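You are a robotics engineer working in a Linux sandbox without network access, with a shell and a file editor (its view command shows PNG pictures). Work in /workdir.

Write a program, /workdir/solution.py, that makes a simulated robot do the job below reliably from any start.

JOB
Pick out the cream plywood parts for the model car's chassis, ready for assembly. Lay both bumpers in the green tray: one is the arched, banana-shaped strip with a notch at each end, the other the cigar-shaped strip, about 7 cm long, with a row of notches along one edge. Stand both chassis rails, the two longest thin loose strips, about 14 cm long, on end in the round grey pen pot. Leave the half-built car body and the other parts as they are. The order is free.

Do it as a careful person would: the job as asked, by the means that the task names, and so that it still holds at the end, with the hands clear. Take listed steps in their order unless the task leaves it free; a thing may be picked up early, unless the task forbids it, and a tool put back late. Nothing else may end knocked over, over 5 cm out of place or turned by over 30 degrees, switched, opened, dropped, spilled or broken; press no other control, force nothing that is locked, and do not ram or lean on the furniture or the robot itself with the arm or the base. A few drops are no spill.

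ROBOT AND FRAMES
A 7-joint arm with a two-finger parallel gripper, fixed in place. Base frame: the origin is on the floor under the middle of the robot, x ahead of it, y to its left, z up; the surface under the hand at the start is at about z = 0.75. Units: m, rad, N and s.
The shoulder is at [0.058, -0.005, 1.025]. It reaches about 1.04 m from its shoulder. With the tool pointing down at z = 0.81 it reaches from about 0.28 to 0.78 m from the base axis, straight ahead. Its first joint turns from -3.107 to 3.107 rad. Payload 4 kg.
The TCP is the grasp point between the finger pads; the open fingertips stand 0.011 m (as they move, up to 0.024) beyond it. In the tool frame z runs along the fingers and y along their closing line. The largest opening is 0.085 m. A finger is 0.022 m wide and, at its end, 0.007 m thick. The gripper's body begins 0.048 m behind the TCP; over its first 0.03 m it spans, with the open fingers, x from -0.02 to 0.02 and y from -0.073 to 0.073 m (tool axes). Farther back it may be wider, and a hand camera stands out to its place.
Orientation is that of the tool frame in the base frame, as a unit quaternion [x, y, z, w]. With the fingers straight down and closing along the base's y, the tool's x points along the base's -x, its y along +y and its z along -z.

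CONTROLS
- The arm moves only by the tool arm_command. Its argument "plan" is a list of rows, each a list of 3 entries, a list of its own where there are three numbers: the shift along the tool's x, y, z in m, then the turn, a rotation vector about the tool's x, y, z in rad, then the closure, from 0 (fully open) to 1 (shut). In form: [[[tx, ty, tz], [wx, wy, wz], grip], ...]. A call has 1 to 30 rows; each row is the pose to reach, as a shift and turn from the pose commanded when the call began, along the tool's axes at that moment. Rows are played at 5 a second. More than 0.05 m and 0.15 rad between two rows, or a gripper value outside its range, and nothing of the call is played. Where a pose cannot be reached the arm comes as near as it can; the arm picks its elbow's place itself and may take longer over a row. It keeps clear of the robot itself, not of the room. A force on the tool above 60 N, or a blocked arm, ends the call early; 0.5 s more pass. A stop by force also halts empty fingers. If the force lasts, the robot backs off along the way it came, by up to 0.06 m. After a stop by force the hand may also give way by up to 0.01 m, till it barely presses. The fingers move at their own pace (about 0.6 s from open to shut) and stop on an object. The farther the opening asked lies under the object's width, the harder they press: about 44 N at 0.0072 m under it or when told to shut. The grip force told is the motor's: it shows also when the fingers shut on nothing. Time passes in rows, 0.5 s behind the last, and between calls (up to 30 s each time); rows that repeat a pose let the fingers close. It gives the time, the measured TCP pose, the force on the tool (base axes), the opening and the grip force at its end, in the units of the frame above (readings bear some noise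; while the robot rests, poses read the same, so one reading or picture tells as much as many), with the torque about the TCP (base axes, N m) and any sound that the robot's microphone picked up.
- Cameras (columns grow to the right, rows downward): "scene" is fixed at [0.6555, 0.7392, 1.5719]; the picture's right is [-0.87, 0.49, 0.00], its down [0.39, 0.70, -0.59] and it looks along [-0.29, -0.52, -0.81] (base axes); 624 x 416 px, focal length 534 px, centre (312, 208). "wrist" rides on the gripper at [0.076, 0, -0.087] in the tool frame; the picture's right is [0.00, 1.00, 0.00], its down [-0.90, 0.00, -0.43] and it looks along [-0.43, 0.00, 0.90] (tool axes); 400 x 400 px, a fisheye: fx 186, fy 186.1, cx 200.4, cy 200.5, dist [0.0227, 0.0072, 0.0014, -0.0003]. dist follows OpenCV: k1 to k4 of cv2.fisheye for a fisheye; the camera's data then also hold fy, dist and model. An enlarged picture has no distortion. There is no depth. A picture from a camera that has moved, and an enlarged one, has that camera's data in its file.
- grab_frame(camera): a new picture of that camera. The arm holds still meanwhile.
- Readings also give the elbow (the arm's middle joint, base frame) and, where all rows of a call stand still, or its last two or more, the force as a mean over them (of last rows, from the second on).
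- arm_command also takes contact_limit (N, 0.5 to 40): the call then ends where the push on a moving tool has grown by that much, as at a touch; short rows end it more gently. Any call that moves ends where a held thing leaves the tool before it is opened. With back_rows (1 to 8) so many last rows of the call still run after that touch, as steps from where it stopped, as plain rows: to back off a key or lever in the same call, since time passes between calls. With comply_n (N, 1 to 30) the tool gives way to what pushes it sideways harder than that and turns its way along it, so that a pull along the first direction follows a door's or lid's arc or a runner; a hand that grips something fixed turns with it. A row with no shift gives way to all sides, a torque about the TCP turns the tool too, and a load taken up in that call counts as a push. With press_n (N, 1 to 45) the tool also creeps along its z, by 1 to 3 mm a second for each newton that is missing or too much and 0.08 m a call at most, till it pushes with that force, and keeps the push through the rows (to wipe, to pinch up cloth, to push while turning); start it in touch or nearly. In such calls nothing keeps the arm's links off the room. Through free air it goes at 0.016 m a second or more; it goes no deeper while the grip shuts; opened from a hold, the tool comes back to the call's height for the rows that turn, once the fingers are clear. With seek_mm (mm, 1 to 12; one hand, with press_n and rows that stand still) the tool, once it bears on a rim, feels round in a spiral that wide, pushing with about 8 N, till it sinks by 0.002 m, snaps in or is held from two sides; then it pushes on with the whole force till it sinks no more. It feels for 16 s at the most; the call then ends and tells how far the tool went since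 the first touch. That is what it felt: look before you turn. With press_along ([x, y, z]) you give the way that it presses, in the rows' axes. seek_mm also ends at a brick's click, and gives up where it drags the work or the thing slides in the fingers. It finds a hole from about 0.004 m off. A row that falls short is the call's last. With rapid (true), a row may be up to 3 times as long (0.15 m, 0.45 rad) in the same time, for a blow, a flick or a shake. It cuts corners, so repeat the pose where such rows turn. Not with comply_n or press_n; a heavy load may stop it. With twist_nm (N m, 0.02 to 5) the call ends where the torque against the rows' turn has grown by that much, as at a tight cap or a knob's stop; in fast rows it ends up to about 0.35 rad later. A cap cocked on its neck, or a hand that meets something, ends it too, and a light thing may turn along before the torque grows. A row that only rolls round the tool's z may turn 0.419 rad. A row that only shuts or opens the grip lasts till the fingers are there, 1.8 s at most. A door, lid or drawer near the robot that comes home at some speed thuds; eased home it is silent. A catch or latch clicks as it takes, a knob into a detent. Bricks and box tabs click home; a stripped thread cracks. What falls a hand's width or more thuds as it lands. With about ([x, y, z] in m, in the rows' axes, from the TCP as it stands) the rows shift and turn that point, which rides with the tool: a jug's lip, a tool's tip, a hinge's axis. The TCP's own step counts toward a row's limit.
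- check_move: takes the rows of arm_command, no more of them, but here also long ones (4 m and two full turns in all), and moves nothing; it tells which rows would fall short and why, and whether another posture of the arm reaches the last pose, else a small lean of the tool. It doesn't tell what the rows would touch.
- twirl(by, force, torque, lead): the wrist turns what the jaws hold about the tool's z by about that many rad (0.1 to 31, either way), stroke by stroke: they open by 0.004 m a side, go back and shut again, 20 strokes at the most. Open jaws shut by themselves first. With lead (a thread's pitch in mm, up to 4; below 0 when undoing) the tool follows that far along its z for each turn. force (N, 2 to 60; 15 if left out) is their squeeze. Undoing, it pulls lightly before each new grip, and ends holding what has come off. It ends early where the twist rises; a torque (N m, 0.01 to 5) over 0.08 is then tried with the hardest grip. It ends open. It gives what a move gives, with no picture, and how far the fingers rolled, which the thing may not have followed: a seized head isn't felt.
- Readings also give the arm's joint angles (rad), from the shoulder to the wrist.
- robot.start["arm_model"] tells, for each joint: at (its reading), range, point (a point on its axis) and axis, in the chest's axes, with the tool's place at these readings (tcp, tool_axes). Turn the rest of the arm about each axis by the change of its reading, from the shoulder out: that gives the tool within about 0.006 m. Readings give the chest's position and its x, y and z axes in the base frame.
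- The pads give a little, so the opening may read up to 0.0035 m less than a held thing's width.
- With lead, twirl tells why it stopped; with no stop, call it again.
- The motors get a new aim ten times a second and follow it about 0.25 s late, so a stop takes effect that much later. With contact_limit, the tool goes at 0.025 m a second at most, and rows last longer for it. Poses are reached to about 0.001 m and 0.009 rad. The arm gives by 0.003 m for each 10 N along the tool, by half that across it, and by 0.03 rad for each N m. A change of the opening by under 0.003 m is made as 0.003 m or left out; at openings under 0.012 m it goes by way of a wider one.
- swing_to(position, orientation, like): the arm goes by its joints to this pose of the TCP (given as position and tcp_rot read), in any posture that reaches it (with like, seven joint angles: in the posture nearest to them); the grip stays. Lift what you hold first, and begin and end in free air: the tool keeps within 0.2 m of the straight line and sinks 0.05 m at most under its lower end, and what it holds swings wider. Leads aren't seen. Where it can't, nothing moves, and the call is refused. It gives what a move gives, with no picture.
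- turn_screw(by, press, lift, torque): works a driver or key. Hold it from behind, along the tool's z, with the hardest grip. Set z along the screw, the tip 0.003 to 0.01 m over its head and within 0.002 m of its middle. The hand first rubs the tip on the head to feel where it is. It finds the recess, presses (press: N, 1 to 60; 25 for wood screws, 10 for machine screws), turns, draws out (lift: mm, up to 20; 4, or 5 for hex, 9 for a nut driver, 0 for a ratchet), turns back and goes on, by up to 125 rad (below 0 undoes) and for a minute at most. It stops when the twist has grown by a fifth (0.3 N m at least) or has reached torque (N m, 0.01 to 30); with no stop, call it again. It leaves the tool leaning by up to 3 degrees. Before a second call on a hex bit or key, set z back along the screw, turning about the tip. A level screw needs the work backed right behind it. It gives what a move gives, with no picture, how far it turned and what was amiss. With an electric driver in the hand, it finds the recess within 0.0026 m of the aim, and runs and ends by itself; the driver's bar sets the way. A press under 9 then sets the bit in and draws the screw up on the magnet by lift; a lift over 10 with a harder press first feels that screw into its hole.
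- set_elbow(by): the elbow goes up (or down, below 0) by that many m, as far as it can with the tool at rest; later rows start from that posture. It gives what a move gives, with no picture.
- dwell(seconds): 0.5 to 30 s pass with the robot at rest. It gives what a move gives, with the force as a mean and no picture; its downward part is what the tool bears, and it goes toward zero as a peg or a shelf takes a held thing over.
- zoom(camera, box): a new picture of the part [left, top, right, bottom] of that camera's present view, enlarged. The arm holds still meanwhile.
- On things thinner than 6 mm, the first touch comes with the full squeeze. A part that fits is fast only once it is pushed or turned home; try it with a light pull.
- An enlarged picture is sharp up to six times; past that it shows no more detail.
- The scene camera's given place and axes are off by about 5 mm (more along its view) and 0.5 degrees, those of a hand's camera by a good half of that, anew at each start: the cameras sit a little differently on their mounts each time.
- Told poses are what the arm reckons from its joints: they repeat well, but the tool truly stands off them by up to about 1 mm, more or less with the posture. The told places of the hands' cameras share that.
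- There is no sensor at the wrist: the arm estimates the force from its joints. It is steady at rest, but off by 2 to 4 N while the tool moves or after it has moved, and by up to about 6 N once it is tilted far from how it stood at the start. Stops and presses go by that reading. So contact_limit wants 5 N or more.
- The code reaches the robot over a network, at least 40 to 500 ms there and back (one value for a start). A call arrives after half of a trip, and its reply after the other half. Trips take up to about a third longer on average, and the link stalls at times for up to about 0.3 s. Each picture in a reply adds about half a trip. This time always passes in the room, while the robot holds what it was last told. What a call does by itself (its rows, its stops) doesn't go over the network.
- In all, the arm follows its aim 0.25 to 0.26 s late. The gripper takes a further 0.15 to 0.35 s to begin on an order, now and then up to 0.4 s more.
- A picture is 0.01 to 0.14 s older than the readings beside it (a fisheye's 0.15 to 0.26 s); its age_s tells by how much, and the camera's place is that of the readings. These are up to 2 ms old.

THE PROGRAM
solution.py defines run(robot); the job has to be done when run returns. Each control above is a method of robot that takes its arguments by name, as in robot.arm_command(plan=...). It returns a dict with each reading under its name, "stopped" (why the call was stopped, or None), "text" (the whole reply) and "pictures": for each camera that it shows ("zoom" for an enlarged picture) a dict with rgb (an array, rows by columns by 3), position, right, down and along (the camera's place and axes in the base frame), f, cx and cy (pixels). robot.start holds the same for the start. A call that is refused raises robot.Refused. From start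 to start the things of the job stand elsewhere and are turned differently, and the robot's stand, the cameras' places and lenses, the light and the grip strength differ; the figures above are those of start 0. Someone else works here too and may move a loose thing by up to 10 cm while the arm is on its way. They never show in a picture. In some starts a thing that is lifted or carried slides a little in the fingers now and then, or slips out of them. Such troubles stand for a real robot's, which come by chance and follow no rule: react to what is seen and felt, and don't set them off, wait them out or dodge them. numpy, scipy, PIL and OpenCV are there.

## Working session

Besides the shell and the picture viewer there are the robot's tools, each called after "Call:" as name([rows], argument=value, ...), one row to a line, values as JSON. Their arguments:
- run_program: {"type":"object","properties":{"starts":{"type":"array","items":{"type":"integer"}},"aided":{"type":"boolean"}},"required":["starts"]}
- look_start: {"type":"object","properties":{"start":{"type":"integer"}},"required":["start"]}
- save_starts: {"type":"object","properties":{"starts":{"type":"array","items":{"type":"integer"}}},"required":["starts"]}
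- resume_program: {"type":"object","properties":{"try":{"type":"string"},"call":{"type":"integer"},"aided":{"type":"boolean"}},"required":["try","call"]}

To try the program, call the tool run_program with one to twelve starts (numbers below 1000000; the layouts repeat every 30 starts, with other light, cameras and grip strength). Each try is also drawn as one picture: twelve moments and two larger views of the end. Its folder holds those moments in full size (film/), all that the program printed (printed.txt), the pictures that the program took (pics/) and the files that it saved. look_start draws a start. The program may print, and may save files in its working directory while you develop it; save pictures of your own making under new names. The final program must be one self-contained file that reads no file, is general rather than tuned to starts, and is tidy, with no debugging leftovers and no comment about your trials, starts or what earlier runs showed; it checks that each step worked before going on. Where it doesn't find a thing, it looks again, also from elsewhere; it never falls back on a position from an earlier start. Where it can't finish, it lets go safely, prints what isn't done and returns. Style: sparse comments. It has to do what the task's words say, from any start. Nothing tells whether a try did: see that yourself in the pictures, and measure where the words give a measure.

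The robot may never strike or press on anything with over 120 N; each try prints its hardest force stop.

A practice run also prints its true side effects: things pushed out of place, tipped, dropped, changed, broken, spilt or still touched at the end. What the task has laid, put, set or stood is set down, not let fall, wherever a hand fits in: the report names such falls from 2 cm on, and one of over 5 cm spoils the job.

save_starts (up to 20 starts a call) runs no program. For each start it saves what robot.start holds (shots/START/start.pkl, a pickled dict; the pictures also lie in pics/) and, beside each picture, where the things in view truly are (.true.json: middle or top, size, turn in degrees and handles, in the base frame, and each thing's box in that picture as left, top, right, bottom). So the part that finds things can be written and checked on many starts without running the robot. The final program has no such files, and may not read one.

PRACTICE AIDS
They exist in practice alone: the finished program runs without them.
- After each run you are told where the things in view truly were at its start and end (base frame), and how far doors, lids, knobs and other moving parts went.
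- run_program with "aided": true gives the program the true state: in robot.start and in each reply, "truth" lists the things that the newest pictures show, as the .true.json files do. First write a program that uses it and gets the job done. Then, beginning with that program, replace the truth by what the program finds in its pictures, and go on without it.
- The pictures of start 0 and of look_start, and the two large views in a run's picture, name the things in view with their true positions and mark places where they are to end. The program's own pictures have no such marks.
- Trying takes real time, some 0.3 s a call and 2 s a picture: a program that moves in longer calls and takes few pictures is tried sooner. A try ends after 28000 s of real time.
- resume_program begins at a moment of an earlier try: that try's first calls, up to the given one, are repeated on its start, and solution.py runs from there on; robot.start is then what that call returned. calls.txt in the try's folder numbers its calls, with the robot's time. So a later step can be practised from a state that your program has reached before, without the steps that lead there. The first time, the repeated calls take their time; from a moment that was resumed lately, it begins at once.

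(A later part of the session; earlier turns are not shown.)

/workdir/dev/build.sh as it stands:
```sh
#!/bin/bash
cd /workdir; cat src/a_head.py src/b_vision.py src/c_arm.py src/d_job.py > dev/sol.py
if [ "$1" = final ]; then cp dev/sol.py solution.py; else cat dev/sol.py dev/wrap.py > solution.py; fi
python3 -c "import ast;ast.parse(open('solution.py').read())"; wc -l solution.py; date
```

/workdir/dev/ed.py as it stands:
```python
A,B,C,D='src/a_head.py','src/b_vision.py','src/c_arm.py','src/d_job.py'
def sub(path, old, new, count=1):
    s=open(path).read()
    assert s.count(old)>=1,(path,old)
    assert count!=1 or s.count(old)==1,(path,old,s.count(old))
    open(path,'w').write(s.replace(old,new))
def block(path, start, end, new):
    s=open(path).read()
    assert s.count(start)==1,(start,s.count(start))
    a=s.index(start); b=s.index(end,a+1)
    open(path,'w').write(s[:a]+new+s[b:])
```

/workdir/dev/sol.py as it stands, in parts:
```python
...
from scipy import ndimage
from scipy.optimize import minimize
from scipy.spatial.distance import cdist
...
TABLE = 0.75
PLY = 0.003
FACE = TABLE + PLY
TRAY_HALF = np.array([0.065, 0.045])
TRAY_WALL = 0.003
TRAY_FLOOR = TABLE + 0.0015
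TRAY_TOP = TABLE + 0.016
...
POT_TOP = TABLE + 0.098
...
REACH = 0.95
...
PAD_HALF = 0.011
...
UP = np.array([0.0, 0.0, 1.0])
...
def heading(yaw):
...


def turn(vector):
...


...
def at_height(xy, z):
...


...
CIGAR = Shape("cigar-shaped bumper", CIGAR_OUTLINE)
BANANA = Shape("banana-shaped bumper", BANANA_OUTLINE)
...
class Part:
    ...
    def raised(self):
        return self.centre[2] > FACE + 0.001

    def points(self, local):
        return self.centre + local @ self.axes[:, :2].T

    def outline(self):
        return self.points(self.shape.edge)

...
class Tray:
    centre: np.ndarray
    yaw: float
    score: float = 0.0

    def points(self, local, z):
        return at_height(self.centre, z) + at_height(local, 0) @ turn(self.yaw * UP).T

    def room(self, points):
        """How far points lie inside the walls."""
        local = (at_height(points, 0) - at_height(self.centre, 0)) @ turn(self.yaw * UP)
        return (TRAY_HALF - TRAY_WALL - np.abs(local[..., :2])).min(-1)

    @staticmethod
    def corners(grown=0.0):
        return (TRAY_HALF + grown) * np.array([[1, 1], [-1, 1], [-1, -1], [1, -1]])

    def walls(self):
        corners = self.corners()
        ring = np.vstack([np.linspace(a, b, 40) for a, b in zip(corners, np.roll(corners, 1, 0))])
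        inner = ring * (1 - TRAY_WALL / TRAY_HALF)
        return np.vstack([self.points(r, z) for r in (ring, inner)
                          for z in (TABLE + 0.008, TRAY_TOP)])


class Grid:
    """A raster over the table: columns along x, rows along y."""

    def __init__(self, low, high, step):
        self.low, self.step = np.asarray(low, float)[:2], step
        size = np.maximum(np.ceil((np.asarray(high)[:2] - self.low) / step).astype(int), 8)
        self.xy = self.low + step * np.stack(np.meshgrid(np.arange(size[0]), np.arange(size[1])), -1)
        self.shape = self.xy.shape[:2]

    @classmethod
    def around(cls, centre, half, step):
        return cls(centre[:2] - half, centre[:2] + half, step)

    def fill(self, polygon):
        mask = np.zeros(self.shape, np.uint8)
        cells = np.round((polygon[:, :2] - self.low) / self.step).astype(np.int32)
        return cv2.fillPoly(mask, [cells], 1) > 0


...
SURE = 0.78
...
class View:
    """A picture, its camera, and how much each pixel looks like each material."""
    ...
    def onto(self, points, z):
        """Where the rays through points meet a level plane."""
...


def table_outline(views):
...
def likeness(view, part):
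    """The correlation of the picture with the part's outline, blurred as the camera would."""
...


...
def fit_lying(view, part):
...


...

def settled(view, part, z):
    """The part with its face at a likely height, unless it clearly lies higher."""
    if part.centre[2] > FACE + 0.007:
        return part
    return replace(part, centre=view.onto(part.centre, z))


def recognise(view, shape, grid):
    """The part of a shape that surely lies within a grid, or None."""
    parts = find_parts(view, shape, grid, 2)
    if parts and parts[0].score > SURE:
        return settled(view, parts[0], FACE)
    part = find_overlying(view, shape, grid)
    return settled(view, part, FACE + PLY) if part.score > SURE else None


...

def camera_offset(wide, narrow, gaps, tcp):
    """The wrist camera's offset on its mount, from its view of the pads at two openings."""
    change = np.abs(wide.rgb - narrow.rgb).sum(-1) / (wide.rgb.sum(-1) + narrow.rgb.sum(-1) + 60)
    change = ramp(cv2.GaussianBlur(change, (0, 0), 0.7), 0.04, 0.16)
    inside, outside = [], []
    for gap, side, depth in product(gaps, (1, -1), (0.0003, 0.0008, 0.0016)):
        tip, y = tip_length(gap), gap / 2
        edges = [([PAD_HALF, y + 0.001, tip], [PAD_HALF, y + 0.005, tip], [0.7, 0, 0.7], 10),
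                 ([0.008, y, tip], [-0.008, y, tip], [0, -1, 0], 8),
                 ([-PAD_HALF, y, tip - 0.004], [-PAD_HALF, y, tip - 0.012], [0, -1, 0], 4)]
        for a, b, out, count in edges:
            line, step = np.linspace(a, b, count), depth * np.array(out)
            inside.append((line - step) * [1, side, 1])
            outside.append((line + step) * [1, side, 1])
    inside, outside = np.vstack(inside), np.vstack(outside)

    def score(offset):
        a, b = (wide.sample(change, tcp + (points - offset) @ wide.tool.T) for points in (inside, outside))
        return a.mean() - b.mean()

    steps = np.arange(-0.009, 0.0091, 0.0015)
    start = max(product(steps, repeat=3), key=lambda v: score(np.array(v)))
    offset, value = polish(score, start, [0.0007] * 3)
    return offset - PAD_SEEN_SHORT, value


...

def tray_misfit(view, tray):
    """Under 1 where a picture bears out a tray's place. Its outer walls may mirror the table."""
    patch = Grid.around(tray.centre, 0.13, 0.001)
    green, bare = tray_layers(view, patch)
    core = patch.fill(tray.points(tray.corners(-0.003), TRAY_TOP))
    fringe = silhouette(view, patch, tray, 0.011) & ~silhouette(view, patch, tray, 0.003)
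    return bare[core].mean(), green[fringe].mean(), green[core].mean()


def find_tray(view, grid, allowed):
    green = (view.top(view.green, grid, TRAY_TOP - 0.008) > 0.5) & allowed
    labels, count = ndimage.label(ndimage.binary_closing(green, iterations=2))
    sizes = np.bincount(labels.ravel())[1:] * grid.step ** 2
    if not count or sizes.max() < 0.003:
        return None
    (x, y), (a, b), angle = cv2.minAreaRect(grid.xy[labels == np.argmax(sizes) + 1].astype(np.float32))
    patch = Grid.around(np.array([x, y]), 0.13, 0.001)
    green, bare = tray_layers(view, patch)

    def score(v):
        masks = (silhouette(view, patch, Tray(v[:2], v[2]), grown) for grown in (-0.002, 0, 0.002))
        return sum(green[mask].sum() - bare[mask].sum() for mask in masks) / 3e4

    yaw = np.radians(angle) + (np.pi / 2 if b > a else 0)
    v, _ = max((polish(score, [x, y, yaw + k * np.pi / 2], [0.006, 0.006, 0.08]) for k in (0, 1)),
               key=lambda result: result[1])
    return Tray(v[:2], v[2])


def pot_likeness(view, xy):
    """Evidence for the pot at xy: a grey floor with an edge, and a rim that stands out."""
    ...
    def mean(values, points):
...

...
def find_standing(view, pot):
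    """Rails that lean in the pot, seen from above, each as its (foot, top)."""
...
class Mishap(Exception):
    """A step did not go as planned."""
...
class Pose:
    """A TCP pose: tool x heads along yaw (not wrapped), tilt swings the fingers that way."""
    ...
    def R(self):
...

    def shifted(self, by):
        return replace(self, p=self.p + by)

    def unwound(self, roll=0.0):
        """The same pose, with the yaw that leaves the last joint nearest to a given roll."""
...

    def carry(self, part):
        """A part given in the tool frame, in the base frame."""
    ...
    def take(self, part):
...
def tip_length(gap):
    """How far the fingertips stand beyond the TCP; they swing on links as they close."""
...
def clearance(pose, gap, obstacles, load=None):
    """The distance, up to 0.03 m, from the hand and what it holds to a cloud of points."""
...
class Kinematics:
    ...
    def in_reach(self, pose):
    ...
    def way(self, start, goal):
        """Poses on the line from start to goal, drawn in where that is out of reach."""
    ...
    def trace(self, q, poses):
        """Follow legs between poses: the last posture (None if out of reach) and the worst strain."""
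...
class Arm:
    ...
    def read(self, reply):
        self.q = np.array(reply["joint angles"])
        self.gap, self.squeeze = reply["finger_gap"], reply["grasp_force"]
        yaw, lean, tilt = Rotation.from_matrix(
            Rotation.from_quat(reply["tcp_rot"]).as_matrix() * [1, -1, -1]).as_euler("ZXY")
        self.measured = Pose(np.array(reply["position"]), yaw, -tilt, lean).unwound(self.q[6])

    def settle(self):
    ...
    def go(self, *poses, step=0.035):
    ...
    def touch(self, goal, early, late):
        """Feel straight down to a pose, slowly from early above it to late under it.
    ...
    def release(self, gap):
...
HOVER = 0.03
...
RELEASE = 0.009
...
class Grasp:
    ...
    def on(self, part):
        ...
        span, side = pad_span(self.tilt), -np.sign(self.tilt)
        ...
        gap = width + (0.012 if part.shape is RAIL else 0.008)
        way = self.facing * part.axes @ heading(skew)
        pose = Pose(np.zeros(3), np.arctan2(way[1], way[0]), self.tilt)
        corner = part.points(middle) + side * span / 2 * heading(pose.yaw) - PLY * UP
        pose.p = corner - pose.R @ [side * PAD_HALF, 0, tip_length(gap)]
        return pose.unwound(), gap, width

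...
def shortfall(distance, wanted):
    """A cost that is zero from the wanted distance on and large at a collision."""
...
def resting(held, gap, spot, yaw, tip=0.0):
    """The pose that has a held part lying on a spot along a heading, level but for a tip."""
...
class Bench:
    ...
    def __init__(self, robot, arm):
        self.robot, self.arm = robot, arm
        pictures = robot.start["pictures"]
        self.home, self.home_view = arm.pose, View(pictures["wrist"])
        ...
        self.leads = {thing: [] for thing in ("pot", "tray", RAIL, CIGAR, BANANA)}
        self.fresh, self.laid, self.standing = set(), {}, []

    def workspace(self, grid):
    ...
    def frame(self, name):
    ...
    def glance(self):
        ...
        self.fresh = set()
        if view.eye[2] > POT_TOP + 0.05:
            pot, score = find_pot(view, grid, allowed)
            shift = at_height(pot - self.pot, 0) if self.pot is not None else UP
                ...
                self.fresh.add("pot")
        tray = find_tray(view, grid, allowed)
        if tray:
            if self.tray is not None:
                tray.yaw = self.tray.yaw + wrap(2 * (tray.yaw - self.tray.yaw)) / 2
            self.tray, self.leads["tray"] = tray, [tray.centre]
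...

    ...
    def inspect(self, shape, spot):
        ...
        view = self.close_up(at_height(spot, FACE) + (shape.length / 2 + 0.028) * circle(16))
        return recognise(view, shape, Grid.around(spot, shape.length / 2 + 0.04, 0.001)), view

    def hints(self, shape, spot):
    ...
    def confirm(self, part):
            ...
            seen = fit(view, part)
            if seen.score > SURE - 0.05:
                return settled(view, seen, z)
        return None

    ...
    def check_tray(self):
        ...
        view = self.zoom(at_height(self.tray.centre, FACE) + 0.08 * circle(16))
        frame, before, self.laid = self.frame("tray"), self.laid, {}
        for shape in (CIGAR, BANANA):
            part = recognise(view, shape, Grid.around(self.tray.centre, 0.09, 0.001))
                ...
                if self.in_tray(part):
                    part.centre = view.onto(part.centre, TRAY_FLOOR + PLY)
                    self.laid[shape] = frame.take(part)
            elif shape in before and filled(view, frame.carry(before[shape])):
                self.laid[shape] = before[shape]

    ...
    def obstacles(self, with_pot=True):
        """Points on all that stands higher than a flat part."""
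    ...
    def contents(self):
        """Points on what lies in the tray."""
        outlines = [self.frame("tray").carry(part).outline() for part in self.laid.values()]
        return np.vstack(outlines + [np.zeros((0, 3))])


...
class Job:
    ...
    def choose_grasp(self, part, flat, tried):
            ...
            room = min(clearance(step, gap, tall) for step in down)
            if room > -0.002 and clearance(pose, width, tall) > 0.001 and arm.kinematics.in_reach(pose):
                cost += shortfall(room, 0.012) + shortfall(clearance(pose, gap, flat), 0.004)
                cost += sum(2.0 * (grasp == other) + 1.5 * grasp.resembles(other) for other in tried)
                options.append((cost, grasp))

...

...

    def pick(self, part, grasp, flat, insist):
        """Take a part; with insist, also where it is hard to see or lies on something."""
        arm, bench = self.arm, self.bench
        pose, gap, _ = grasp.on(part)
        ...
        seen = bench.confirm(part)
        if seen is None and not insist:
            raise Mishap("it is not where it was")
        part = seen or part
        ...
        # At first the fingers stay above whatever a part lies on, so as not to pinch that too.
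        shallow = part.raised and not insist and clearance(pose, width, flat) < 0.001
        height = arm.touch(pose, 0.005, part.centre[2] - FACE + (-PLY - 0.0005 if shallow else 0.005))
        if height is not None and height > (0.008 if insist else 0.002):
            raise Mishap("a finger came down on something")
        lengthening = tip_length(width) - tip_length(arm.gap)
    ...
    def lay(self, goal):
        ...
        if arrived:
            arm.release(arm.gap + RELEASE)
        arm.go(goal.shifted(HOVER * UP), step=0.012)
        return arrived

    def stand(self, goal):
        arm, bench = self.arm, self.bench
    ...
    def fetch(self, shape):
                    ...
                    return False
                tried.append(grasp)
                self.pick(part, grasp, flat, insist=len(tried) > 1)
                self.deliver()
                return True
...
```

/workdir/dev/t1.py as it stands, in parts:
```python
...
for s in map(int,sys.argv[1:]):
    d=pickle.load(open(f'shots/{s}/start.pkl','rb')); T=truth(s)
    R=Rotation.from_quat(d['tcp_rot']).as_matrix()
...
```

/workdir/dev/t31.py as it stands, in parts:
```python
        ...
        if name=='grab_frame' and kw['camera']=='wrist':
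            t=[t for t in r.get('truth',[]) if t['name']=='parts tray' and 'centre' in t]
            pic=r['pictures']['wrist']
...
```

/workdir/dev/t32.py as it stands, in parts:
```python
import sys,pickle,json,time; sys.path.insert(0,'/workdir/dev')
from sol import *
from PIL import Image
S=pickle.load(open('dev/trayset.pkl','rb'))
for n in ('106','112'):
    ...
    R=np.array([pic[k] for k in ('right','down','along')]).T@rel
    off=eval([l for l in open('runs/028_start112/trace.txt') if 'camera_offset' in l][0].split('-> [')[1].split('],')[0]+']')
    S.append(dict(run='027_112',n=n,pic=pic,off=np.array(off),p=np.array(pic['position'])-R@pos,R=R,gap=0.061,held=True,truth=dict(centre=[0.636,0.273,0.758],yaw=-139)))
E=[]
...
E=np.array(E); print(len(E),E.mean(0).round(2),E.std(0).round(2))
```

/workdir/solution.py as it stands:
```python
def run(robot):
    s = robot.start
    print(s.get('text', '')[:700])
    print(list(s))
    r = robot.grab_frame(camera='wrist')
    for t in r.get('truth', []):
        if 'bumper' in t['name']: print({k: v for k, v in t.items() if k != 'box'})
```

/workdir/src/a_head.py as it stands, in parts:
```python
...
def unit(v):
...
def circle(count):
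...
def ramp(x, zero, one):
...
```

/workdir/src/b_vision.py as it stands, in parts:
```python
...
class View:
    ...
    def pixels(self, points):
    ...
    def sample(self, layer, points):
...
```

```bash
cd /workdir; python3 - <<'E'
import sys; sys.path.insert(0,'dev')
from ed import *
sub(A,"from scipy.optimize import minimize","from scipy.optimize import linprog, minimize")
sub(A,"""    yaw: float
    score: float = 0.0

    def points(self, local, z):""","""    yaw: float

    def points(self, local, z):""")
sub(A,"""        return self.centre[2] > FACE + 0.001
""","""        return self.centre[2] > FACE + 0.001

    @property
    def sloping(self):
        return self.axes[2, 2] < 0.999
""")
sub(B,'''def tray_misfit(view, tray):
    """Under 1 where a picture bears out a tray's place. Its outer walls may mirror the table."""
''','''def tray_shows(view, tray, share):
    """Whether a picture bears out a tray's place, with a share of it green.

    Its outer walls may mirror the table, so only bare table within its rim counts against it.
    """
''')
sub(B,"    return bare[core].mean(), green[fringe].mean(), green[core].mean()\n",
      "    return bare[core].mean() < 0.03 and green[fringe].mean() < 0.07 and green[core].mean() > share\n")
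sub(B,"    return Tray(v[:2], v[2])\n\n\n","    tray = Tray(v[:2], v[2])\n    return tray if tray_shows(view, tray, 0.35) else None\n\n\n")
sub(B,'''def recognise(view, shape, grid):''','''def propped(view, part, tray):
    """The part sloping as it must where it reaches over the tray's wall: as low as it can rest."""
    level, body = part, part.shape.probes[part.shape.depth > 0]
    for _ in range(3):
        points = part.points(body)
        room = tray.room(points)
        if room.max() < 0.002 or room.min() > -TRAY_WALL - 0.002:
            break
        bed = np.select([room > 0, room > -TRAY_WALL], [TRAY_FLOOR, TRAY_TOP], TABLE)
        terms = at_height(points - part.centre, 1)
        *slope, height = linprog(terms.mean(0), -terms, -bed, bounds=[(-0.5, 0.5)] * 2 + [(0, 2)]).x
        tip = turn([np.arctan(slope[1]), -np.arctan(slope[0]), 0])
        part = replace(level, centre=view.onto(level.centre, height + PLY), axes=tip @ level.axes)
    return part


def recognise(view, shape, grid):''')
sub(C,'''    def shifted(self, by):
        return replace(self, p=self.p + by)
''','''    @classmethod
    def of(cls, p, R):
        yaw, lean, tilt = Rotation.from_matrix(R * [1, -1, -1]).as_euler("ZXY")
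        return cls(np.array(p, float), yaw, -tilt, lean)

    def shifted(self, by):
        return replace(self, p=self.p + by)
''')
sub(C,'''        yaw, lean, tilt = Rotation.from_matrix(
            Rotation.from_quat(reply["tcp_rot"]).as_matrix() * [1, -1, -1]).as_euler("ZXY")
        self.measured = Pose(np.array(reply["position"]), yaw, -tilt, lean).unwound(self.q[6])
''','''        tool = Rotation.from_quat(reply["tcp_rot"]).as_matrix()
        self.measured = Pose.of(reply["position"], tool).unwound(self.q[6])
''')
sub(D,'''        way = self.facing * part.axes @ heading(skew)
        pose = Pose(np.zeros(3), np.arctan2(way[1], way[0]), self.tilt)
        corner = part.points(middle) + side * span / 2 * heading(pose.yaw) - PLY * UP
        pose.p = corner - pose.R @ [side * PAD_HALF, 0, tip_length(gap)]
''','''        way, normal = self.facing * part.axes @ heading(skew), part.axes[:, 2]
        corner = part.points(middle) + side * span / 2 * way - PLY * normal
        pose = Pose.of(corner, np.column_stack([way, np.cross(way, normal), -normal]))
        pose.tilt += self.tilt
        pose.p -= pose.R @ [side * PAD_HALF, 0, tip_length(gap)]
''')
sub(D,'''        if view.eye[2] > POT_TOP + 0.05:
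            pot, score''','''        high = view.eye[2] > POT_TOP + 0.05
        if high:
            pot, score''')
sub(D,'''        tray = find_tray(view, grid, allowed)
        if tray:
            if self.tray is not None:
''','''        # The tray is measured best from above; other views only have to bear that out.
        tray = self.tray if self.tray and tray_shows(view, self.tray, 0.2) else None
        if tray is None or high and np.linalg.norm(view.eye[:2] - tray.centre) < 0.08:
            tray = find_tray(view, grid, allowed) or tray
        if tray:
            if self.tray is not None:
''')
sub(D,'''        return recognise(view, shape, Grid.around(spot, shape.length / 2 + 0.04, 0.001)), view
''','''        part = recognise(view, shape, Grid.around(spot, shape.length / 2 + 0.04, 0.001))
        return part and propped(view, part, self.tray), view
''')
sub(D,'''            if seen.score > SURE - 0.05:
                return settled(view, seen, z)
''','''            if seen.score > SURE - 0.05:
                return seen.sighted(view, part.centre[2]) if part.sloping else settled(view, seen, z)
''')
sub(D,"seen.sighted(view, part.centre[2])","at_level(view, seen, part.centre[2])")
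sub(B,'''def settled(view, part, z):
    """The part with its face at a likely height, unless it clearly lies higher."""
    if part.centre[2] > FACE + 0.007:
        return part
    return replace(part, centre=view.onto(part.centre, z))
''','''def at_level(view, part, z):
    """The part moved along the line of sight to a height."""
    return replace(part, centre=view.onto(part.centre, z))


def settled(view, part, z):
    """The part with its face at a likely height, unless it clearly lies higher."""
    return part if part.centre[2] > FACE + 0.007 else at_level(view, part, z)
''')
sub(B,"part = replace(level, centre=view.onto(level.centre, height + PLY), axes=tip @ level.axes)","part = at_level(view, replace(level, axes=tip @ level.axes), height + PLY)")
sub(D,'''                    part.centre = view.onto(part.centre, TRAY_FLOOR + PLY)
                    self.laid[shape] = frame.take(part)
''','''                    self.laid[shape] = frame.take(at_level(view, part, TRAY_FLOOR + PLY))
''')
sub(D,'''            if room > -0.002 and clearance(pose, width, tall) > 0.001 and arm.kinematics.in_reach(pose):
                cost += shortfall(room, 0.012) + shortfall(clearance(pose, gap, flat), 0.004)
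''','''            fits = room > -0.002 and clearance(pose, width, tall) > 0.001 and -0.55 < pose.tilt < 0.7
            if fits and arm.kinematics.in_reach(pose):
                cost += shortfall(room, 0.012) + shortfall(clearance(pose, gap, flat), 0.004)
                cost += 3.0 * (part.sloping and grasp.endwise)
''')
sub(D,'''    def pick(self, part, grasp, flat, insist):
        """Take a part; with insist, also where it is hard to see or lies on something."""
''','''    def pick(self, part, grasp, flat, misses):
        """Take a part; after misses, also where it is hard to see or lies on something."""
''')
sub(D,"        if seen is None and not insist:\n","        if seen is None and not misses:\n")
sub(D,'''        shallow = part.raised and not insist and clearance(pose, width, flat) < 0.001
        height = arm.touch(pose, 0.005, part.centre[2] - FACE + (-PLY - 0.0005 if shallow else 0.005))
        if height is not None and height > (0.008 if insist else 0.002):
''','''        shallow = part.raised and misses < 2 and clearance(pose, width, flat) < 0.001
        depth = part.centre[2] - FACE + (-PLY - 0.0005 if shallow else 0.005)
        height = arm.touch(pose, 0.005, 0.003 if part.sloping else depth)
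        if height is not None and height > (0.008 if misses else 0.002):
''')
sub(D,'''                tried.append(grasp)
                self.pick(part, grasp, flat, insist=len(tried) > 1)
''','''                tried.append(grasp)
                self.pick(part, grasp, flat, misses=len(tried) - 1)
''')
sub(D,"        self.fresh, self.laid, self.standing = set(), {}, []\n","        self.fresh, self.laid, self.snags, self.standing = set(), {}, [], []\n")
sub(D,'''        frame, before, self.laid = self.frame("tray"), self.laid, {}
''','''        frame, before, self.laid, self.snags = self.frame("tray"), self.laid, {}, []
''')
sub(D,'''        """Points on what lies in the tray."""
        outlines = [self.frame("tray").carry(part).outline() for part in self.laid.values()]
        return np.vstack(outlines + [np.zeros((0, 3))])
''','''        """Points on what lies in the tray, and on places in it where something was in the way."""
        outlines = [self.frame("tray").carry(part).outline() for part in self.laid.values()]
        return np.vstack(outlines + self.snags + [np.zeros((0, 3))])
''')
sub(D,'''            arm.release(arm.gap + RELEASE)
        arm.go(goal.shifted(HOVER * UP), step=0.012)
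''','''            arm.release(arm.gap + RELEASE)
        else:
            self.bench.snags.append(goal.carry(arm.load).outline())
        arm.go(goal.shifted(HOVER * UP), step=0.012)
''')
E
dev/build.sh; awk 'length>110' dev/sol.py; python3 dev/t32.py 2; cat > dev/t35.py <<'E'
import sys,pickle,json,glob; sys.path.insert(0,'/workdir/dev')
from sol import *
from PIL import Image
np.set_printoptions(precision=4,suppress=True,linewidth=160)
# tray in the scene pictures
bad=0;n=0;E=[]
for d in sorted(glob.glob('shots/*/start.pkl')):
    st=pickle.load(open(d,'rb')); tj=glob.glob(d.replace('start.pkl','pics/*scene.true.json'))
    if not tj: continue
    T=json.load(open(tj[0])); T=T if isinstance(T,list) else list(T.values())[0]
    t=[x for x in T if x['name']=='parts tray' and 'centre' in x]
    v=View(st['pictures']['scene']); tab=table_outline([View(p) for p in st['pictures'].values()])
    g=Grid(np.maximum(tab.min(0),-REACH)-0.04,np.minimum(tab.max(0),REACH)+0.04,0.003)
    tr=find_tray(v,g,g.fill(tab)); n+=1
    if tr is None: bad+=1; print(d,'none',bool(t))
    elif t: E.append(np.linalg.norm(tr.centre-t[0]['centre'][:2]))
print(n,bad,np.percentile(E,[50,90,100]))
off=np.array(eval([l for l in open('runs/028_start112/trace.txt') if 'camera_offset' in l][0].split('-> [')[1].split('],')[0]+']'))
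def load(n):
    pic=json.load(open(f'runs/027_start112/pics/{n}.json')); pic['rgb']=np.array(Image.open(f'runs/027_start112/pics/{n}.png').convert('RGB')); return pic
w=load('121_wrist'); ref=pickle.load(open('dev/trayset.pkl','rb'))[0]
rel=np.array([ref['pic'][k] for k in ('right','down','along')])@ref['R']; R=np.array([w[k] for k in ('right','down','along')]).T@rel
v=View(w,R@off,R); g=Grid.around(v.eye,0.3,0.003); tray=find_tray(v,g,np.ones(g.shape,bool)); print(tray)
z=View(load('124_zoom'),R@off,R); p=recognise(z,BANANA,Grid.around(tray.centre,0.09,0.001)); print(p.centre,np.degrees(p.yaw),p.score)
import time; t0=time.time(); q=propped(z,p,tray); print(q.centre,np.degrees(q.yaw),np.degrees(np.arcsin(q.axes[2,:2])),time.time()-t0,likeness(z,q),fit_lying(z,q).score)
E
python3 dev/t35.py
```

```text
1742 solution.py
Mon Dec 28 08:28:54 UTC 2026Traceback (most recent call last):
  File "/workdir/dev/t32.py", line 22, in <module>
    if np.linalg.norm(e)>4 or abs(a)>3: print(o['run'],o['n'],o['held'],round(o['gap'],3),np.round(E[-1],1),round(t.score,2))
                                                                                                                  ^^^^^^^
AttributeError: 'Tray' object has no attribute 'score'
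Traceback (most recent call last):
  File "/workdir/dev/t35.py", line 11, in <module>
    t=[x for x in T if x['name']=='parts tray' and 'centre' in x]
                  ^
TypeError: 'float' object is not iterable
```

```bash
cd /workdir; sed -i 's/,round(t.score,2))/)/' dev/t32.py; python3 dev/t32.py 2 | tail -8; ls shots/0 shots/0/pics; head -c 500 shots/0/pics/000_scene.true.json
```

```text
025_start48 56 True 0.016 NONE
025_start48 104 True 0.063 [-4.7  0.3  1.2]
025_start53 91 True 0.063 [-4.  -0.3 -0.4]
026_start42 30 False 0.026 [-4.2 -2.5  0.7]
026_start46 89 True 0.063 [-5.1 -0.1 -0.2]
026_start47 86 True 0.063 [-0.4  4.5  3.1]
028_start112 87 True 0.063 [-6.7 -0.5  0.3]
108 [-0.94  0.05  0.16] [2.29 0.99 0.72]
shots/0:
pics
start.pkl

shots/0/pics:
000_scene.json
000_scene.png
000_scene.true.json
000_wrist.json
000_wrist.png
000_wrist.true.json
{"time_s": 0.0, "things": [{"name": "front bumper", "centre": [0.577, 0.403, 0.751], "size": [0.071, 0.016, 0.003], "yaw": 33.0, "tilt": 0, "foot_top_z": [0.75, 0.753], "box": [242, 328, 270, 368]}, {"name": "parts tray", "top": [0.658, 0.207, 0.751], "size": [0.124, 0.084], "yaw": 40.0}, {"name": "rear bumper", "centre": [0.571, 0.444, 0.751], "size": [0.063, 0.021, 0.003], "yaw": -4.0, "tilt": 0, "foot_top_z": [0.75, 0.753], "box": [250, 353, 289, 379]}, {"name": "chassis rail", "centre": [0.5
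```

```bash
cd /workdir; sed -i "s/T=T if isinstance(T,list) else list(T.values())\[0\]/T=T['things']/; s/if x\['name'\]=='parts tray' and 'centre' in x\]/if x['name']=='parts tray' and 'top' in x]/; s/t\[0\]\['centre'\]\[:2\]/t[0]['top'][:2]/" dev/t35.py; python3 dev/t35.py
```

```text
shots/19/start.pkl none True
shots/20/start.pkl none True
shots/4/start.pkl none True
40 3 [0.0066 0.0126 0.0188]
Tray(centre=array([0.6368, 0.2734]), yaw=np.float64(0.7258472168214114))
[0.6273 0.3124 0.7618] 144.78784198867478 0.8124184355463057
[0.6274 0.3124 0.7662] 145.96729389262623 [23.1335 -5.2938] 0.0364527702331543 0.752885102969341 0.8335045494295195
```

```bash
cd /workdir; sed 's/from sol import/from final_v1 import/; /^off=/,$d' dev/t35.py > dev/t35b.py; python3 dev/t35b.py; cat dev/potset.py; grep -l find_standing dev/t*.py dev/e*.py
```

```text
shots/19/start.pkl none True
shots/20/start.pkl none True
shots/4/start.pkl none True
40 3 [0.0066 0.0126 0.0188]
import sys,pickle,glob,os; sys.path.insert(0,'/workdir/dev')
from sol import *
fn='/workdir/dev/potset.pkl'
data=pickle.load(open(fn,'rb')) if os.path.exists(fn) else {}
for run in sorted(glob.glob('/workdir/runs/*/log.pkl')):
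    key=run.split('/')[-2]
    if key in data or int(key[:3])<11: continue
    log=pickle.load(open(run,'rb')); out=[]
    for n,(name,kw,r) in enumerate(log):
        if name!='zoom' or kw['camera']!='wrist' or not isinstance(r,dict): continue
        T=r.get('truth',[]); pots=[t for t in T if t['name']=='pen pot']; pic=r['pictures']['zoom']
        if not pots or not 250<pic['f']<340 or not 1.03<pic['position'][2]<1.055: continue
        pot=np.array(pots[0]['centre'][:2])
        rails=[t for t in T if 'rail' in t['name'] and t['centre'][2]>0.8]
        off=np.linalg.norm(np.array(pic['position'][:2])-pot)
        if off>0.1 or any(t['foot_top_z'][0]>0.76 for t in rails): continue
        v=View(pic,np.array([0,0,-0.003]))
        if not v.sees(at_height(pot,POT_TOP+0.03)+0.055*circle(8)).all(): continue
        if any(o[3]==len(rails) and np.linalg.norm(np.array(o[1]['position'])-pic['position'])<0.01 for o in out): continue
        out.append((n,pic,pot,len(rails),off))
    data[key]=out; del log
pickle.dump(data,open(fn,'wb')); print({k:len(v) for k,v in data.items()})
dev/t13.py
dev/t15.py
dev/t5.py
```

```bash
cd /workdir; python3 dev/potset.py | cut -c1-300; cat dev/t15.py; cat > dev/t36.py <<'E'
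import sys,pickle,json,collections; sys.path.insert(0,'/workdir/dev')
from sol import *
import sol
from PIL import Image
data=pickle.load(open('dev/potset.pkl','rb'))
extra=[]
for n in ('211','215','220'):
    pic=json.load(open(f'runs/027_start114/pics/{n}_zoom.json')); pic['rgb']=np.array(Image.open(f'runs/027_start114/pics/{n}_zoom.png').convert('RGB'))
    extra.append((n,pic,np.array([0.472,0.377]),2,0))
data['027_start114']=extra
def offset(run):
    try: return np.array(eval([l for l in open(f'runs/{run}/trace.txt') if 'camera_offset' in l][0].split('-> [')[1].split('],')[0]+']'))
    except Exception: return np.array([0,0,0.003])
ref=pickle.load(open('dev/trayset.pkl','rb'))[0]
rel=np.array([ref['pic'][k] for k in ('right','down','along')])@ref['R']
def views():
    for run,items in data.items():
        off=offset(run)
        for n,pic,pot,count,_ in items:
            yaw=np.arctan2(pic['position'][1],pic['position'][0])
            yield run,n,View(pic,Pose(np.zeros(3),yaw).R@off),pot,count
if __name__=='__main__':
    C=collections.Counter()
    for run,n,v,pot,count in views():
        f=find_standing(v,pot); C[count,len(f)]+=1
        if len(f)!=count: print(run,n,count,len(f))
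    print(sorted(C.items()))
E
python3 dev/t36.py
```

```text
{'011_start0': 2, '012_start1': 0, '012_start14': 0, '012_start15': 0, '012_start25': 0, '012_start3': 0, '012_start8': 0, '014_start1': 2, '014_start25': 1, '014_start3': 4, '016_start0': 2, '016_start14': 5, '016_start15': 1, '016_start25': 2, '016_start8': 2, '018_start2': 4, '019_start19': 2, '0
import sys,pickle; sys.path.insert(0,'/workdir/dev')
from sol import *
data=pickle.load(open('/workdir/dev/potset.pkl','rb'))
for k,out in data.items():
    print(k,[(n,round(float(off),2),cnt,len(find_standing(View(pic,np.array([0,0,-0.003])),pot))) for n,pic,pot,cnt,off in out])
014_start3 211 2 1
014_start3 215 2 1
016_start14 174 2 1
016_start14 182 2 0
016_start14 194 2 1
018_start2 320 2 1
024_start24 173 2 1
024_start24 179 2 1
025_start33 166 1 0
025_start33 170 1 0
025_start56 172 2 1
025_start56 176 2 1
025_start56 180 2 1
025_start56 275 2 1
027_start114 211 2 1
027_start114 215 2 1
027_start114 220 2 0
[((0, 0), 3), ((1, 0), 2), ((1, 1), 67), ((2, 0), 2), ((2, 1), 13), ((2, 2), 61)]
```

```bash
cd /workdir; cat > dev/t37.py <<'E'
import sys; sys.path.insert(0,'/workdir/dev')
from t36 import *
np.set_printoptions(precision=1,suppress=True,linewidth=200)
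def prep(view,pot):
    feet = Grid.around(pot, 0.036, 0.004).xy.reshape(-1, 2)
    feet = at_height(feet[np.linalg.norm(feet - pot[:2], axis=1) < 0.036], POT_FLOOR)
    rests = at_height(pot, POT_TOP) + (POT_RADIUS - 0.005) * circle(72)
    feet, rests = np.repeat(feet, len(rests), 0), np.tile(rests, (len(feet), 1))
    ways = unit(rests - feet)
    lines = feet[:, None] + ways[:, None] * np.linspace(0.02, RAIL.length - 0.006, 20)[:, None]
    side = unit(np.cross(ways, rests - view.eye))[:, None]
    grain = view.grain(rests[0])
    red, _, blue = cv2.split(cv2.GaussianBlur(view.rgb, (0, 0), 0.0012 / grain) + 1)
    bright, warm = (layer / np.percentile(view.sample(layer, feet[::72]), 35) for layer in (red, red / blue))
    inner = np.maximum(ramp(bright, 1.2, 1.45) * ramp(warm, 0.8, 0.9), ramp(warm, 1.12, 1.25) * ramp(bright, 0.5, 0.8))
    outer = np.maximum(inner, ramp(warm, 0.85, 1.0))
    outside = np.linalg.norm(view.onto(lines, POT_FLOOR)[..., :2] - pot, axis=-1) > POT_RADIUS + 0.008
    middle, left, right = (np.where(outside, view.sample(outer, points), view.sample(inner, points)) for points in (lines, lines - 0.011*side, lines + 0.011*side))
    steps = np.linalg.norm(np.gradient(view.pixels(lines), axis=1), axis=-1) * grain
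    return feet,ways,lines,middle,left,right,steps*np.where(outside,1,0.6),inner,outer,outside,side
def run(view,P,w,mode):
    feet,ways,lines,middle,left,right,steps,inner,outer,outside,side=P
    ev=(middle*(1-0.45*(left+right))-0.3)*steps
    best=np.argmax(ev.sum(1)); e1=ev[best].sum()
    taken=np.zeros_like(inner)
    for p in feet[best]+ways[best]*np.linspace(0,RAIL.length,30)[:,None]:
        cv2.circle(taken,tuple(view.pixels(p).astype(int)),int(w/view.grain(p)),1,-1)
    if mode:
        l,r=(a*(1-view.sample(taken,lines+k*0.011*side)) for a,k in ((left,-1),(right,1)))
        ev=(middle*(1-0.45*(l+r))-0.3)*steps
    ev[(view.sample(taken,lines)>0.5)&(ev>0)]=0
    return e1*1000,ev.sum(1).max()*1000
V=[(run_,n,v,pot,c) for run_,n,v,pot,c in views()]
cfg=[(w,m) for w in (0.007,0.0085,0.01,0.012) for m in (0,1)]
R={k:[] for k in cfg}
for run_,n,v,pot,c in V:
    P=prep(v,pot)
    for k in cfg: R[k].append(run(v,P,*k))
c=np.array([x[4] for x in V]); names=[f'{x[0][4:]}:{x[1]}' for x in V]
for k in cfg:
    r=np.array(R[k]); print(k,'one: top',np.sort(r[c==1,1])[::-1][:6],'two: low',np.sort(r[c==2,1])[:18], r[-3:,1])
r=np.array(R[cfg[0]]); print('first',np.sort(r[c>0,0])[:10],r[c==0,0])
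E
python3 dev/t37.py
```

```text
(0.007, 0) one: top [32.8 26.7 26.  25.5 25.3 25.2] two: low [-0.   3.2  4.4  9.1  9.5  9.7 10.3 10.6 11.1 11.8 12.3 13.6 15.8 17.1 17.3 17.4 17.6 17.7] [ 3.2 10.3 -0. ]
(0.007, 1) one: top [36.4 35.2 30.5 29.6 29.2 28.2] two: low [-0.   5.3  9.1 10.6 15.8 16.1 17.6 17.9 18.2 19.6 19.8 20.2 20.6 20.7 20.9 21.  21.4 21.8] [ 9.1 19.6 -0. ]
(0.0085, 0) one: top [19.7 19.1 18.4 18.  17.4 16.2] two: low [-0.   1.6  4.3  6.5  6.8  7.5  7.7  8.1  9.1 10.6 11.  11.6 12.3 13.1 14.  15.7 16.3 16.4] [ 1.6  7.5 -0. ]
(0.0085, 1) one: top [23.2 23.2 21.7 21.  20.8 18.7] two: low [-0.   5.1  9.1 10.3 10.6 11.9 12.2 15.7 16.8 17.1 17.2 17.6 18.5 18.7 18.8 19.8 20.8 20.9] [ 9.1 20.9 -0. ]
(0.01, 0) one: top [13.2 11.1 10.1  9.2  9.   8.9] two: low [-0.   0.2  2.1  4.2  5.   6.2  6.2  6.3  6.8  8.9  9.1 10.6 10.9 11.6 11.6 12.3 13.1 13.4] [ 0.2  2.1 -0. ]
(0.01, 1) one: top [20.  15.1 12.8 12.4 11.5 11. ] two: low [-0.   4.5  5.   6.5  9.5 10.  10.6 11.6 12.3 13.  14.2 15.7 16.  16.4 16.9 17.6 17.7 17.9] [ 5.  12.3 -0. ]
(0.012, 0) one: top [9.  7.6 6.2 5.2 4.5 4.4] two: low [-0.3 -0.   1.2  2.4  3.8  4.   4.8  5.2  6.2  6.8  9.1  9.2  9.4 10.6 10.9 11.6 12.3 12.4] [-0.3  1.2 -0. ]
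(0.012, 1) one: top [9.1 9.  7.6 7.2 6.8 6.7] two: low [-0.3 -0.   4.1  5.2  5.6  6.1  6.5  7.9  9.3  9.8 10.6 10.6 11.6 15.6 15.6 17.1 17.1 17.6] [-0.3  9.8 -0. ]
first [-0.2  2.5  7.   8.1 11.  11.9 11.9 12.9 15.9 16.5] [-4.  -0.  -0.1]
```

```bash
cd /workdir; cat > dev/only_bumpers.py <<'E'

Job.undone = lambda self: [s for s in (CIGAR, BANANA) if s not in self.bench.laid]
E
cat dev/sol.py dev/wrap.py dev/only_bumpers.py > solution.py
```

```text
(no output)
```

Call:
resume_program(try="027_start112", call=94, aided=true)

```text
start 112: the program ran to its end; ended at 194 s after 0 calls; force stops 0; side effects: rear bumper is still touched; picture: runs/032_start112/film.png
truly, at the start (base frame, m): front bumper middle [0.577, 0.403, 0.751], turned 33.0 degrees; parts tray top [0.636, 0.273, 0.751], turned -139.0 degrees; rear bumper middle [0.571, 0.444, 0.751], turned -4.0 degrees; chassis rail middle [0.589, -0.083, 0.751], turned -2.0 degrees; pen pot middle [0.425, 0.422, 0.799], turned 146.0 degrees; chassis rail middle [0.368, 0.201, 0.751], turned -77.0 degrees
truly, at the end (base frame, m): front bumper middle [0.632, 0.279, 0.753], turned 41.0 degrees; parts tray top [0.636, 0.273, 0.751], turned -139.0 degrees; rear bumper middle [0.572, 0.245, 0.936], turned 115.0 degrees; chassis rail middle [0.589, -0.083, 0.751], turned -2.0 degrees; pen pot middle [0.425, 0.422, 0.799], turned 146.0 degrees; chassis rail middle [0.368, 0.201, 0.751], turned -77.0 degrees; parts tray middle [0.636, 0.273, 0.758], turned -139.0 degrees; spoked wheel middle [0.697, 0.369, 0.751], turned 51.0 degrees; floor plate middle [0.704, 0.423, 0.754], turned -78.0 degrees; seat side middle [0.684, 0.435, 0.751], turned -23.0 degrees; spoked wheel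 middle [0.731, 0.405, 0.751], turned 55.0 degrees; wing mirror middle [0.668, 0.47, 0.751], turned -71.0 degrees; dashboard middle [0.583, 0.5, 0.751], turned -64.0 degrees; spoked wheel middle [0.727, 0.445, 0.751], turned 39.0 degrees; hub disc middle [0.636, 0.497, 0.751], turned 15.0 degrees; spoked wheel middle [0.756, 0.432, 0.751], turned 1.0 degrees
#0 Traceback (most recent call last):
  File "solution.py", line 1739, in run
    try: _plain_run(spy)
         ~~~~~~~~~~^^^^^
  File "solution.py", line 1686, in run
    Job(robot).run()
    ~~~^^^^^^^
  File "solution.py", line 1401, in __init__
    self.bench = Bench(robot, self.arm)
                 ~~~~~^^^^^^^^^^^^^^^^^
  File "solution.py", line 1085, in __init__
    self.home, self.home_view = arm.pose, View(pictures["wrist"])
                                               ~~~~~~~~^^^^^^^^^
KeyError: 'wrist'

#0 cpu 1
```

```bash
cd /workdir; cat > dev/drop_wall.py <<'E'

_lay, _drops = Job.lay, {}
def _lay_or_drop(self, goal):
    arm, bench = self.arm, self.bench
    shape = arm.load.shape
    n = _drops[shape] = _drops.get(shape, 0) + 1
    if n > 2: return _lay(self, goal)
    rng = np.random.default_rng(int(abs(bench.pot[0]) * 1e5) + n + 10 * (shape is CIGAR))
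    for _ in range(200):
        k = rng.integers(4); ax = k % 2; sign = 1 if k < 2 else -1
        local = np.zeros(2); local[ax] = sign * (TRAY_HALF[ax] - 0.0015 + rng.uniform(-0.026, 0.022)); local[1 - ax] = rng.uniform(-0.6, 0.6) * TRAY_HALF[1 - ax]
        yaw = bench.tray.yaw + ax * np.pi / 2 + rng.uniform(-1.0, 1.0) + np.pi * rng.integers(2)
        pose = resting(arm.load, arm.gap, bench.tray.points(local, TRAY_TOP + 0.002), yaw)
        up = pose.shifted(0.02 * UP)
        if abs(pose.yaw - arm.pose.yaw) < 2.2 and arm.kinematics.trace(arm.q, [arm.pose, up, pose])[1] < 1 and clearance(pose, arm.gap + RELEASE, bench.obstacles()) > 0.001: break
    arm.go(up, pose); arm.release(arm.gap + RELEASE); arm.go(up)
    r = self.robot.grab_frame(camera='wrist')
    print('DROP', [(t['centre'], t['tilt']) for t in r.get('truth', []) if t['name'] == ('front bumper' if shape is CIGAR else 'rear bumper')])
    raise Mishap('let go on the wall')
Job.lay = _lay_or_drop
E
cat dev/sol.py dev/wrap.py dev/only_bumpers.py dev/drop_wall.py > solution.py
```

```text
(no output)
```

Call:
run_program(starts=[49,50,51,52], aided=true)

```text
start 49: the program ran to its end; ended at 1446 s after 431 calls; force stops 0; side effects: none; picture: runs/033_start49/film.png
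truly, at the start (base frame, m): front bumper middle [0.577, 0.403, 0.751], turned 33.0 degrees; parts tray top [0.686, 0.235, 0.751], turned 138.0 degrees; rear bumper middle [0.571, 0.444, 0.751], turned -4.0 degrees; chassis rail middle [0.42, 0.169, 0.751], turned 118.0 degrees; pen pot middle [0.461, 0.392, 0.799], turned 155.0 degrees; chassis rail middle [0.123, 0.579, 0.751], turned -24.0 degrees
truly, at the end (base frame, m): front bumper middle [0.661, 0.168, 0.751], turned 129.0 degrees; parts tray top [0.686, 0.235, 0.751], turned 138.0 degrees; rear bumper middle [0.672, 0.268, 0.763], turned -101.0 degrees; chassis rail middle [0.42, 0.169, 0.751], turned 118.0 degrees; pen pot middle [0.461, 0.392, 0.799], turned 155.0 degrees; chassis rail middle [0.123, 0.579, 0.751], turned -24.0 degrees; parts tray middle [0.686, 0.235, 0.758], turned 138.0 degrees; spoked wheel middle [0.697, 0.369, 0.751], turned 51.0 degrees; spoked wheel middle [0.731, 0.405, 0.751], turned 55.0 degrees; floor plate middle [0.704, 0.423, 0.754], turned -78.0 degrees; seat side middle [0.684, 0.435, 0.751], turned -23.0 degrees; spoked wheel middle [0.727, 0.445, 0.751], turned 39.0 degrees; spoked wheel middle [0.756, 0.432, 0.751], turned 1.0 degrees; wing mirror middle [0.668, 0.47, 0.751], turned -71.0 degrees; plywood sheet middle [0.891, 0.205, 0.751], turned 37.0 degrees; hub disc middle [0.898, 0.256, 0.751], turned 37.0 degrees
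#51 DROP [([0.661, 0.168, 0.751], 0)]
#51 cigar-shaped bumper: let go on the wall
#61 cigar-shaped bumper: there is no safe way to take it
#98 DROP [([0.684, 0.269, 0.762], 17)]
#98 banana-shaped bumper: let go on the wall
#127 DROP [([0.672, 0.268, 0.763], 101)]
#127 banana-shaped bumper: let go on the wall
#219 banana-shaped bumper: not found
#237 cigar-shaped bumper: there is no safe way to take it
#320 banana-shaped bumper: not found
#338 cigar-shaped bumper: there is no safe way to take it
#423 banana-shaped bumper: not found
#431 Not seen in place: cigar-shaped bumper, banana-shaped bumper
#431 cpu 815

start 50: the program ran to its end; ended at 643 s after 315 calls; force stops 0; side effects: none; picture: runs/033_start50/film.png
truly, at the start (base frame, m): front bumper middle [0.643, -0.123, 0.751], turned -12.0 degrees; parts tray top [0.577, -0.324, 0.751], turned 140.0 degrees; rear bumper middle [0.667, -0.09, 0.751], turned -49.0 degrees; chassis rail middle [0.394, -0.143, 0.751], turned 30.0 degrees; pen pot middle [0.549, 0.05, 0.799], turned -94.0 degrees; chassis rail middle [0.482, 0.283, 0.751], turned 86.0 degrees; side panel middle [0.735, -0.01, 0.807], turned 18.0 degrees; windscreen frame middle [0.735, 0.018, 0.789], turned 108.0 degrees; steering wheel middle [0.738, 0.004, 0.771], turned 108.0 degrees; dashboard middle [0.716, -0.059, 0.751], turned -109.0 degrees; side panel middle [0.73, 0.006, 0.757], turned 18.0 degrees; bulkhead middle [0.758, -0.002, 0.78], turned 108.0 degrees; console rib middle [0.74, -0.06, 0.751], turned -99.0 degrees
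truly, at the end (base frame, m): front bumper middle [0.588, -0.311, 0.753], turned 141.0 degrees; parts tray top [0.578, -0.323, 0.751], turned 140.0 degrees; rear bumper middle [0.569, -0.337, 0.753], turned -40.0 degrees; chassis rail middle [0.394, -0.143, 0.751], turned 30.0 degrees; pen pot middle [0.549, 0.05, 0.799], turned -94.0 degrees; chassis rail middle [0.482, 0.283, 0.751], turned 86.0 degrees; parts tray middle [0.578, -0.323, 0.758], turned 140.0 degrees; spoked wheel middle [0.704, -0.232, 0.751], turned 6.0 degrees; spoked wheel middle [0.753, -0.232, 0.751], turned 10.0 degrees; floor plate middle [0.747, -0.199, 0.754], turned -123.0 degrees; seat side middle [0.742, -0.176, 0.751], turned -68.0 degrees; spoked wheel middle [0.779, -0.2, 0.751], turned -6.0 degrees; spoked wheel middle [0.789, -0.23, 0.751], turned -44.0 degrees; wing mirror middle [0.755, -0.14, 0.751], turned -116.0 degrees; plywood sheet middle [0.725, -0.485, 0.751], turned -8.0 degrees; hub disc middle [0.766, -0.455, 0.751], turned -8.0 degrees
#51 DROP [([0.606, -0.316, 0.762], 17)]
#51 cigar-shaped bumper: let go on the wall
#85 DROP [([0.625, -0.339, 0.763], 16)]
#85 cigar-shaped bumper: let go on the wall
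#159 DROP [([0.552, -0.389, 0.751], 0)]
#159 banana-shaped bumper: let go on the wall
#169 banana-shaped bumper: there is no safe way to take it
#192 banana-shaped bumper: there is no safe way to take it
#239 DROP [([0.525, -0.353, 0.764], 23)]
#239 banana-shaped bumper: let go on the wall
#257 banana-shaped bumper: the fingers missed it
#275 banana-shaped bumper: the part slipped out of the fingers
#315 Both bumpers lie in the tray and both rails stand in the pot.
#315 cpu 297

start 51: the program ran to its end; ended at 444 s after 229 calls; force stops 0; side effects: none; picture: runs/033_start51/film.png
truly, at the start (base frame, m): front bumper middle [0.542, 0.439, 0.751], turned 33.0 degrees; parts tray top [0.58, 0.26, 0.751], turned -88.0 degrees; rear bumper middle [0.535, 0.479, 0.751], turned -4.0 degrees; chassis rail middle [0.715, 0.031, 0.751], turned 137.0 degrees; pen pot middle [0.343, 0.514, 0.799], turned -118.0 degrees; chassis rail middle [0.131, 0.41, 0.751], turned -81.0 degrees
truly, at the end (base frame, m): front bumper middle [0.601, 0.258, 0.753], turned 80.0 degrees; parts tray top [0.585, 0.259, 0.751], turned -100.0 degrees; rear bumper middle [0.57, 0.262, 0.753], turned -98.0 degrees; chassis rail middle [0.715, 0.031, 0.751], turned 137.0 degrees; pen pot middle [0.343, 0.514, 0.799], turned -118.0 degrees; chassis rail middle [0.131, 0.41, 0.751], turned -81.0 degrees; parts tray middle [0.585, 0.259, 0.758], turned -100.0 degrees; spoked wheel middle [0.662, 0.405, 0.751], turned 51.0 degrees; floor plate middle [0.669, 0.458, 0.754], turned -78.0 degrees; seat side middle [0.649, 0.471, 0.751], turned -23.0 degrees; spoked wheel middle [0.696, 0.44, 0.751], turned 55.0 degrees; wing mirror middle [0.633, 0.506, 0.751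], turned -71.0 degrees; dashboard middle [0.548, 0.536, 0.751], turned -64.0 degrees; spoked wheel middle [0.692, 0.481, 0.751], turned 39.0 degrees; spoked wheel middle [0.72, 0.467, 0.751], turned 1.0 degrees; hub disc middle [0.601, 0.533, 0.751], turned 15.0 degrees
#50 DROP [([0.517, 0.288, 0.762], 17)]
#50 cigar-shaped bumper: let go on the wall
#81 DROP [([0.603, 0.302, 0.762], 14)]
#81 cigar-shaped bumper: let go on the wall
#150 DROP [([0.651, 0.289, 0.751], 0)]
#150 banana-shaped bumper: let go on the wall
#185 DROP [([0.551, 0.247, 0.763], 18)]
#185 banana-shaped bumper: let go on the wall
#229 Both bumpers lie in the tray and both rails stand in the pot.
#229 cpu 179

start 52: the program ran to its end; ended at 441 s after 227 calls; force stops 0; side effects: none; picture: runs/033_start52/film.png
truly, at the start (base frame, m): front bumper middle [0.577, 0.403, 0.751], turned 33.0 degrees; parts tray top [0.636, 0.273, 0.751], turned -139.0 degrees; rear bumper middle [0.571, 0.444, 0.751], turned -4.0 degrees; chassis rail middle [0.589, -0.083, 0.751], turned -2.0 degrees; pen pot middle [0.425, 0.422, 0.799], turned 146.0 degrees; chassis rail middle [0.368, 0.201, 0.751], turned -77.0 degrees; parts tray middle [0.636, 0.273, 0.758], turned -139.0 degrees
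truly, at the end (base frame, m): front bumper middle [0.647, 0.262, 0.753], turned -136.0 degrees; parts tray top [0.638, 0.271, 0.751], turned -139.0 degrees; rear bumper middle [0.629, 0.279, 0.753], turned -134.0 degrees; chassis rail middle [0.589, -0.083, 0.751], turned -2.0 degrees; pen pot middle [0.425, 0.422, 0.799], turned 146.0 degrees; chassis rail middle [0.368, 0.201, 0.751], turned -77.0 degrees; parts tray middle [0.638, 0.271, 0.758], turned -139.0 degrees; wood chip middle [0.604, 0.355, 0.751], turned -57.0 degrees; knock-out middle [0.69, 0.362, 0.751], turned 51.0 degrees; knock-out middle [0.687, 0.371, 0.751], turned 51.0 degrees; spoked wheel middle [0.696, 0.37, 0.751], turned 51.0 degrees; floor plate middle [0.704, 0.423, 0.754], turned -78.0 degrees; seat side middle [0.684, 0.435, 0.751], turned -23.0 degrees; spoked wheel middle [0.731, 0.405, 0.751], turned 56.0 degrees; wing mirror middle [0.668, 0.47, 0.751], turned -71.0 degrees; dashboard middle [0.583, 0.5, 0.751], turned -64.0 degrees
#48 cigar-shaped bumper: the part slipped out of the fingers
#87 DROP [([0.645, 0.205, 0.763], 20)]
#87 cigar-shaped bumper: let go on the wall
#156 DROP [([0.657, 0.307, 0.761], 15)]
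#156 banana-shaped bumper: let go on the wall
#185 DROP [([0.603, 0.246, 0.762], 16)]
#185 banana-shaped bumper: let go on the wall
#227 Both bumpers lie in the tray and both rails stand in the pot.
#227 cpu 175
```

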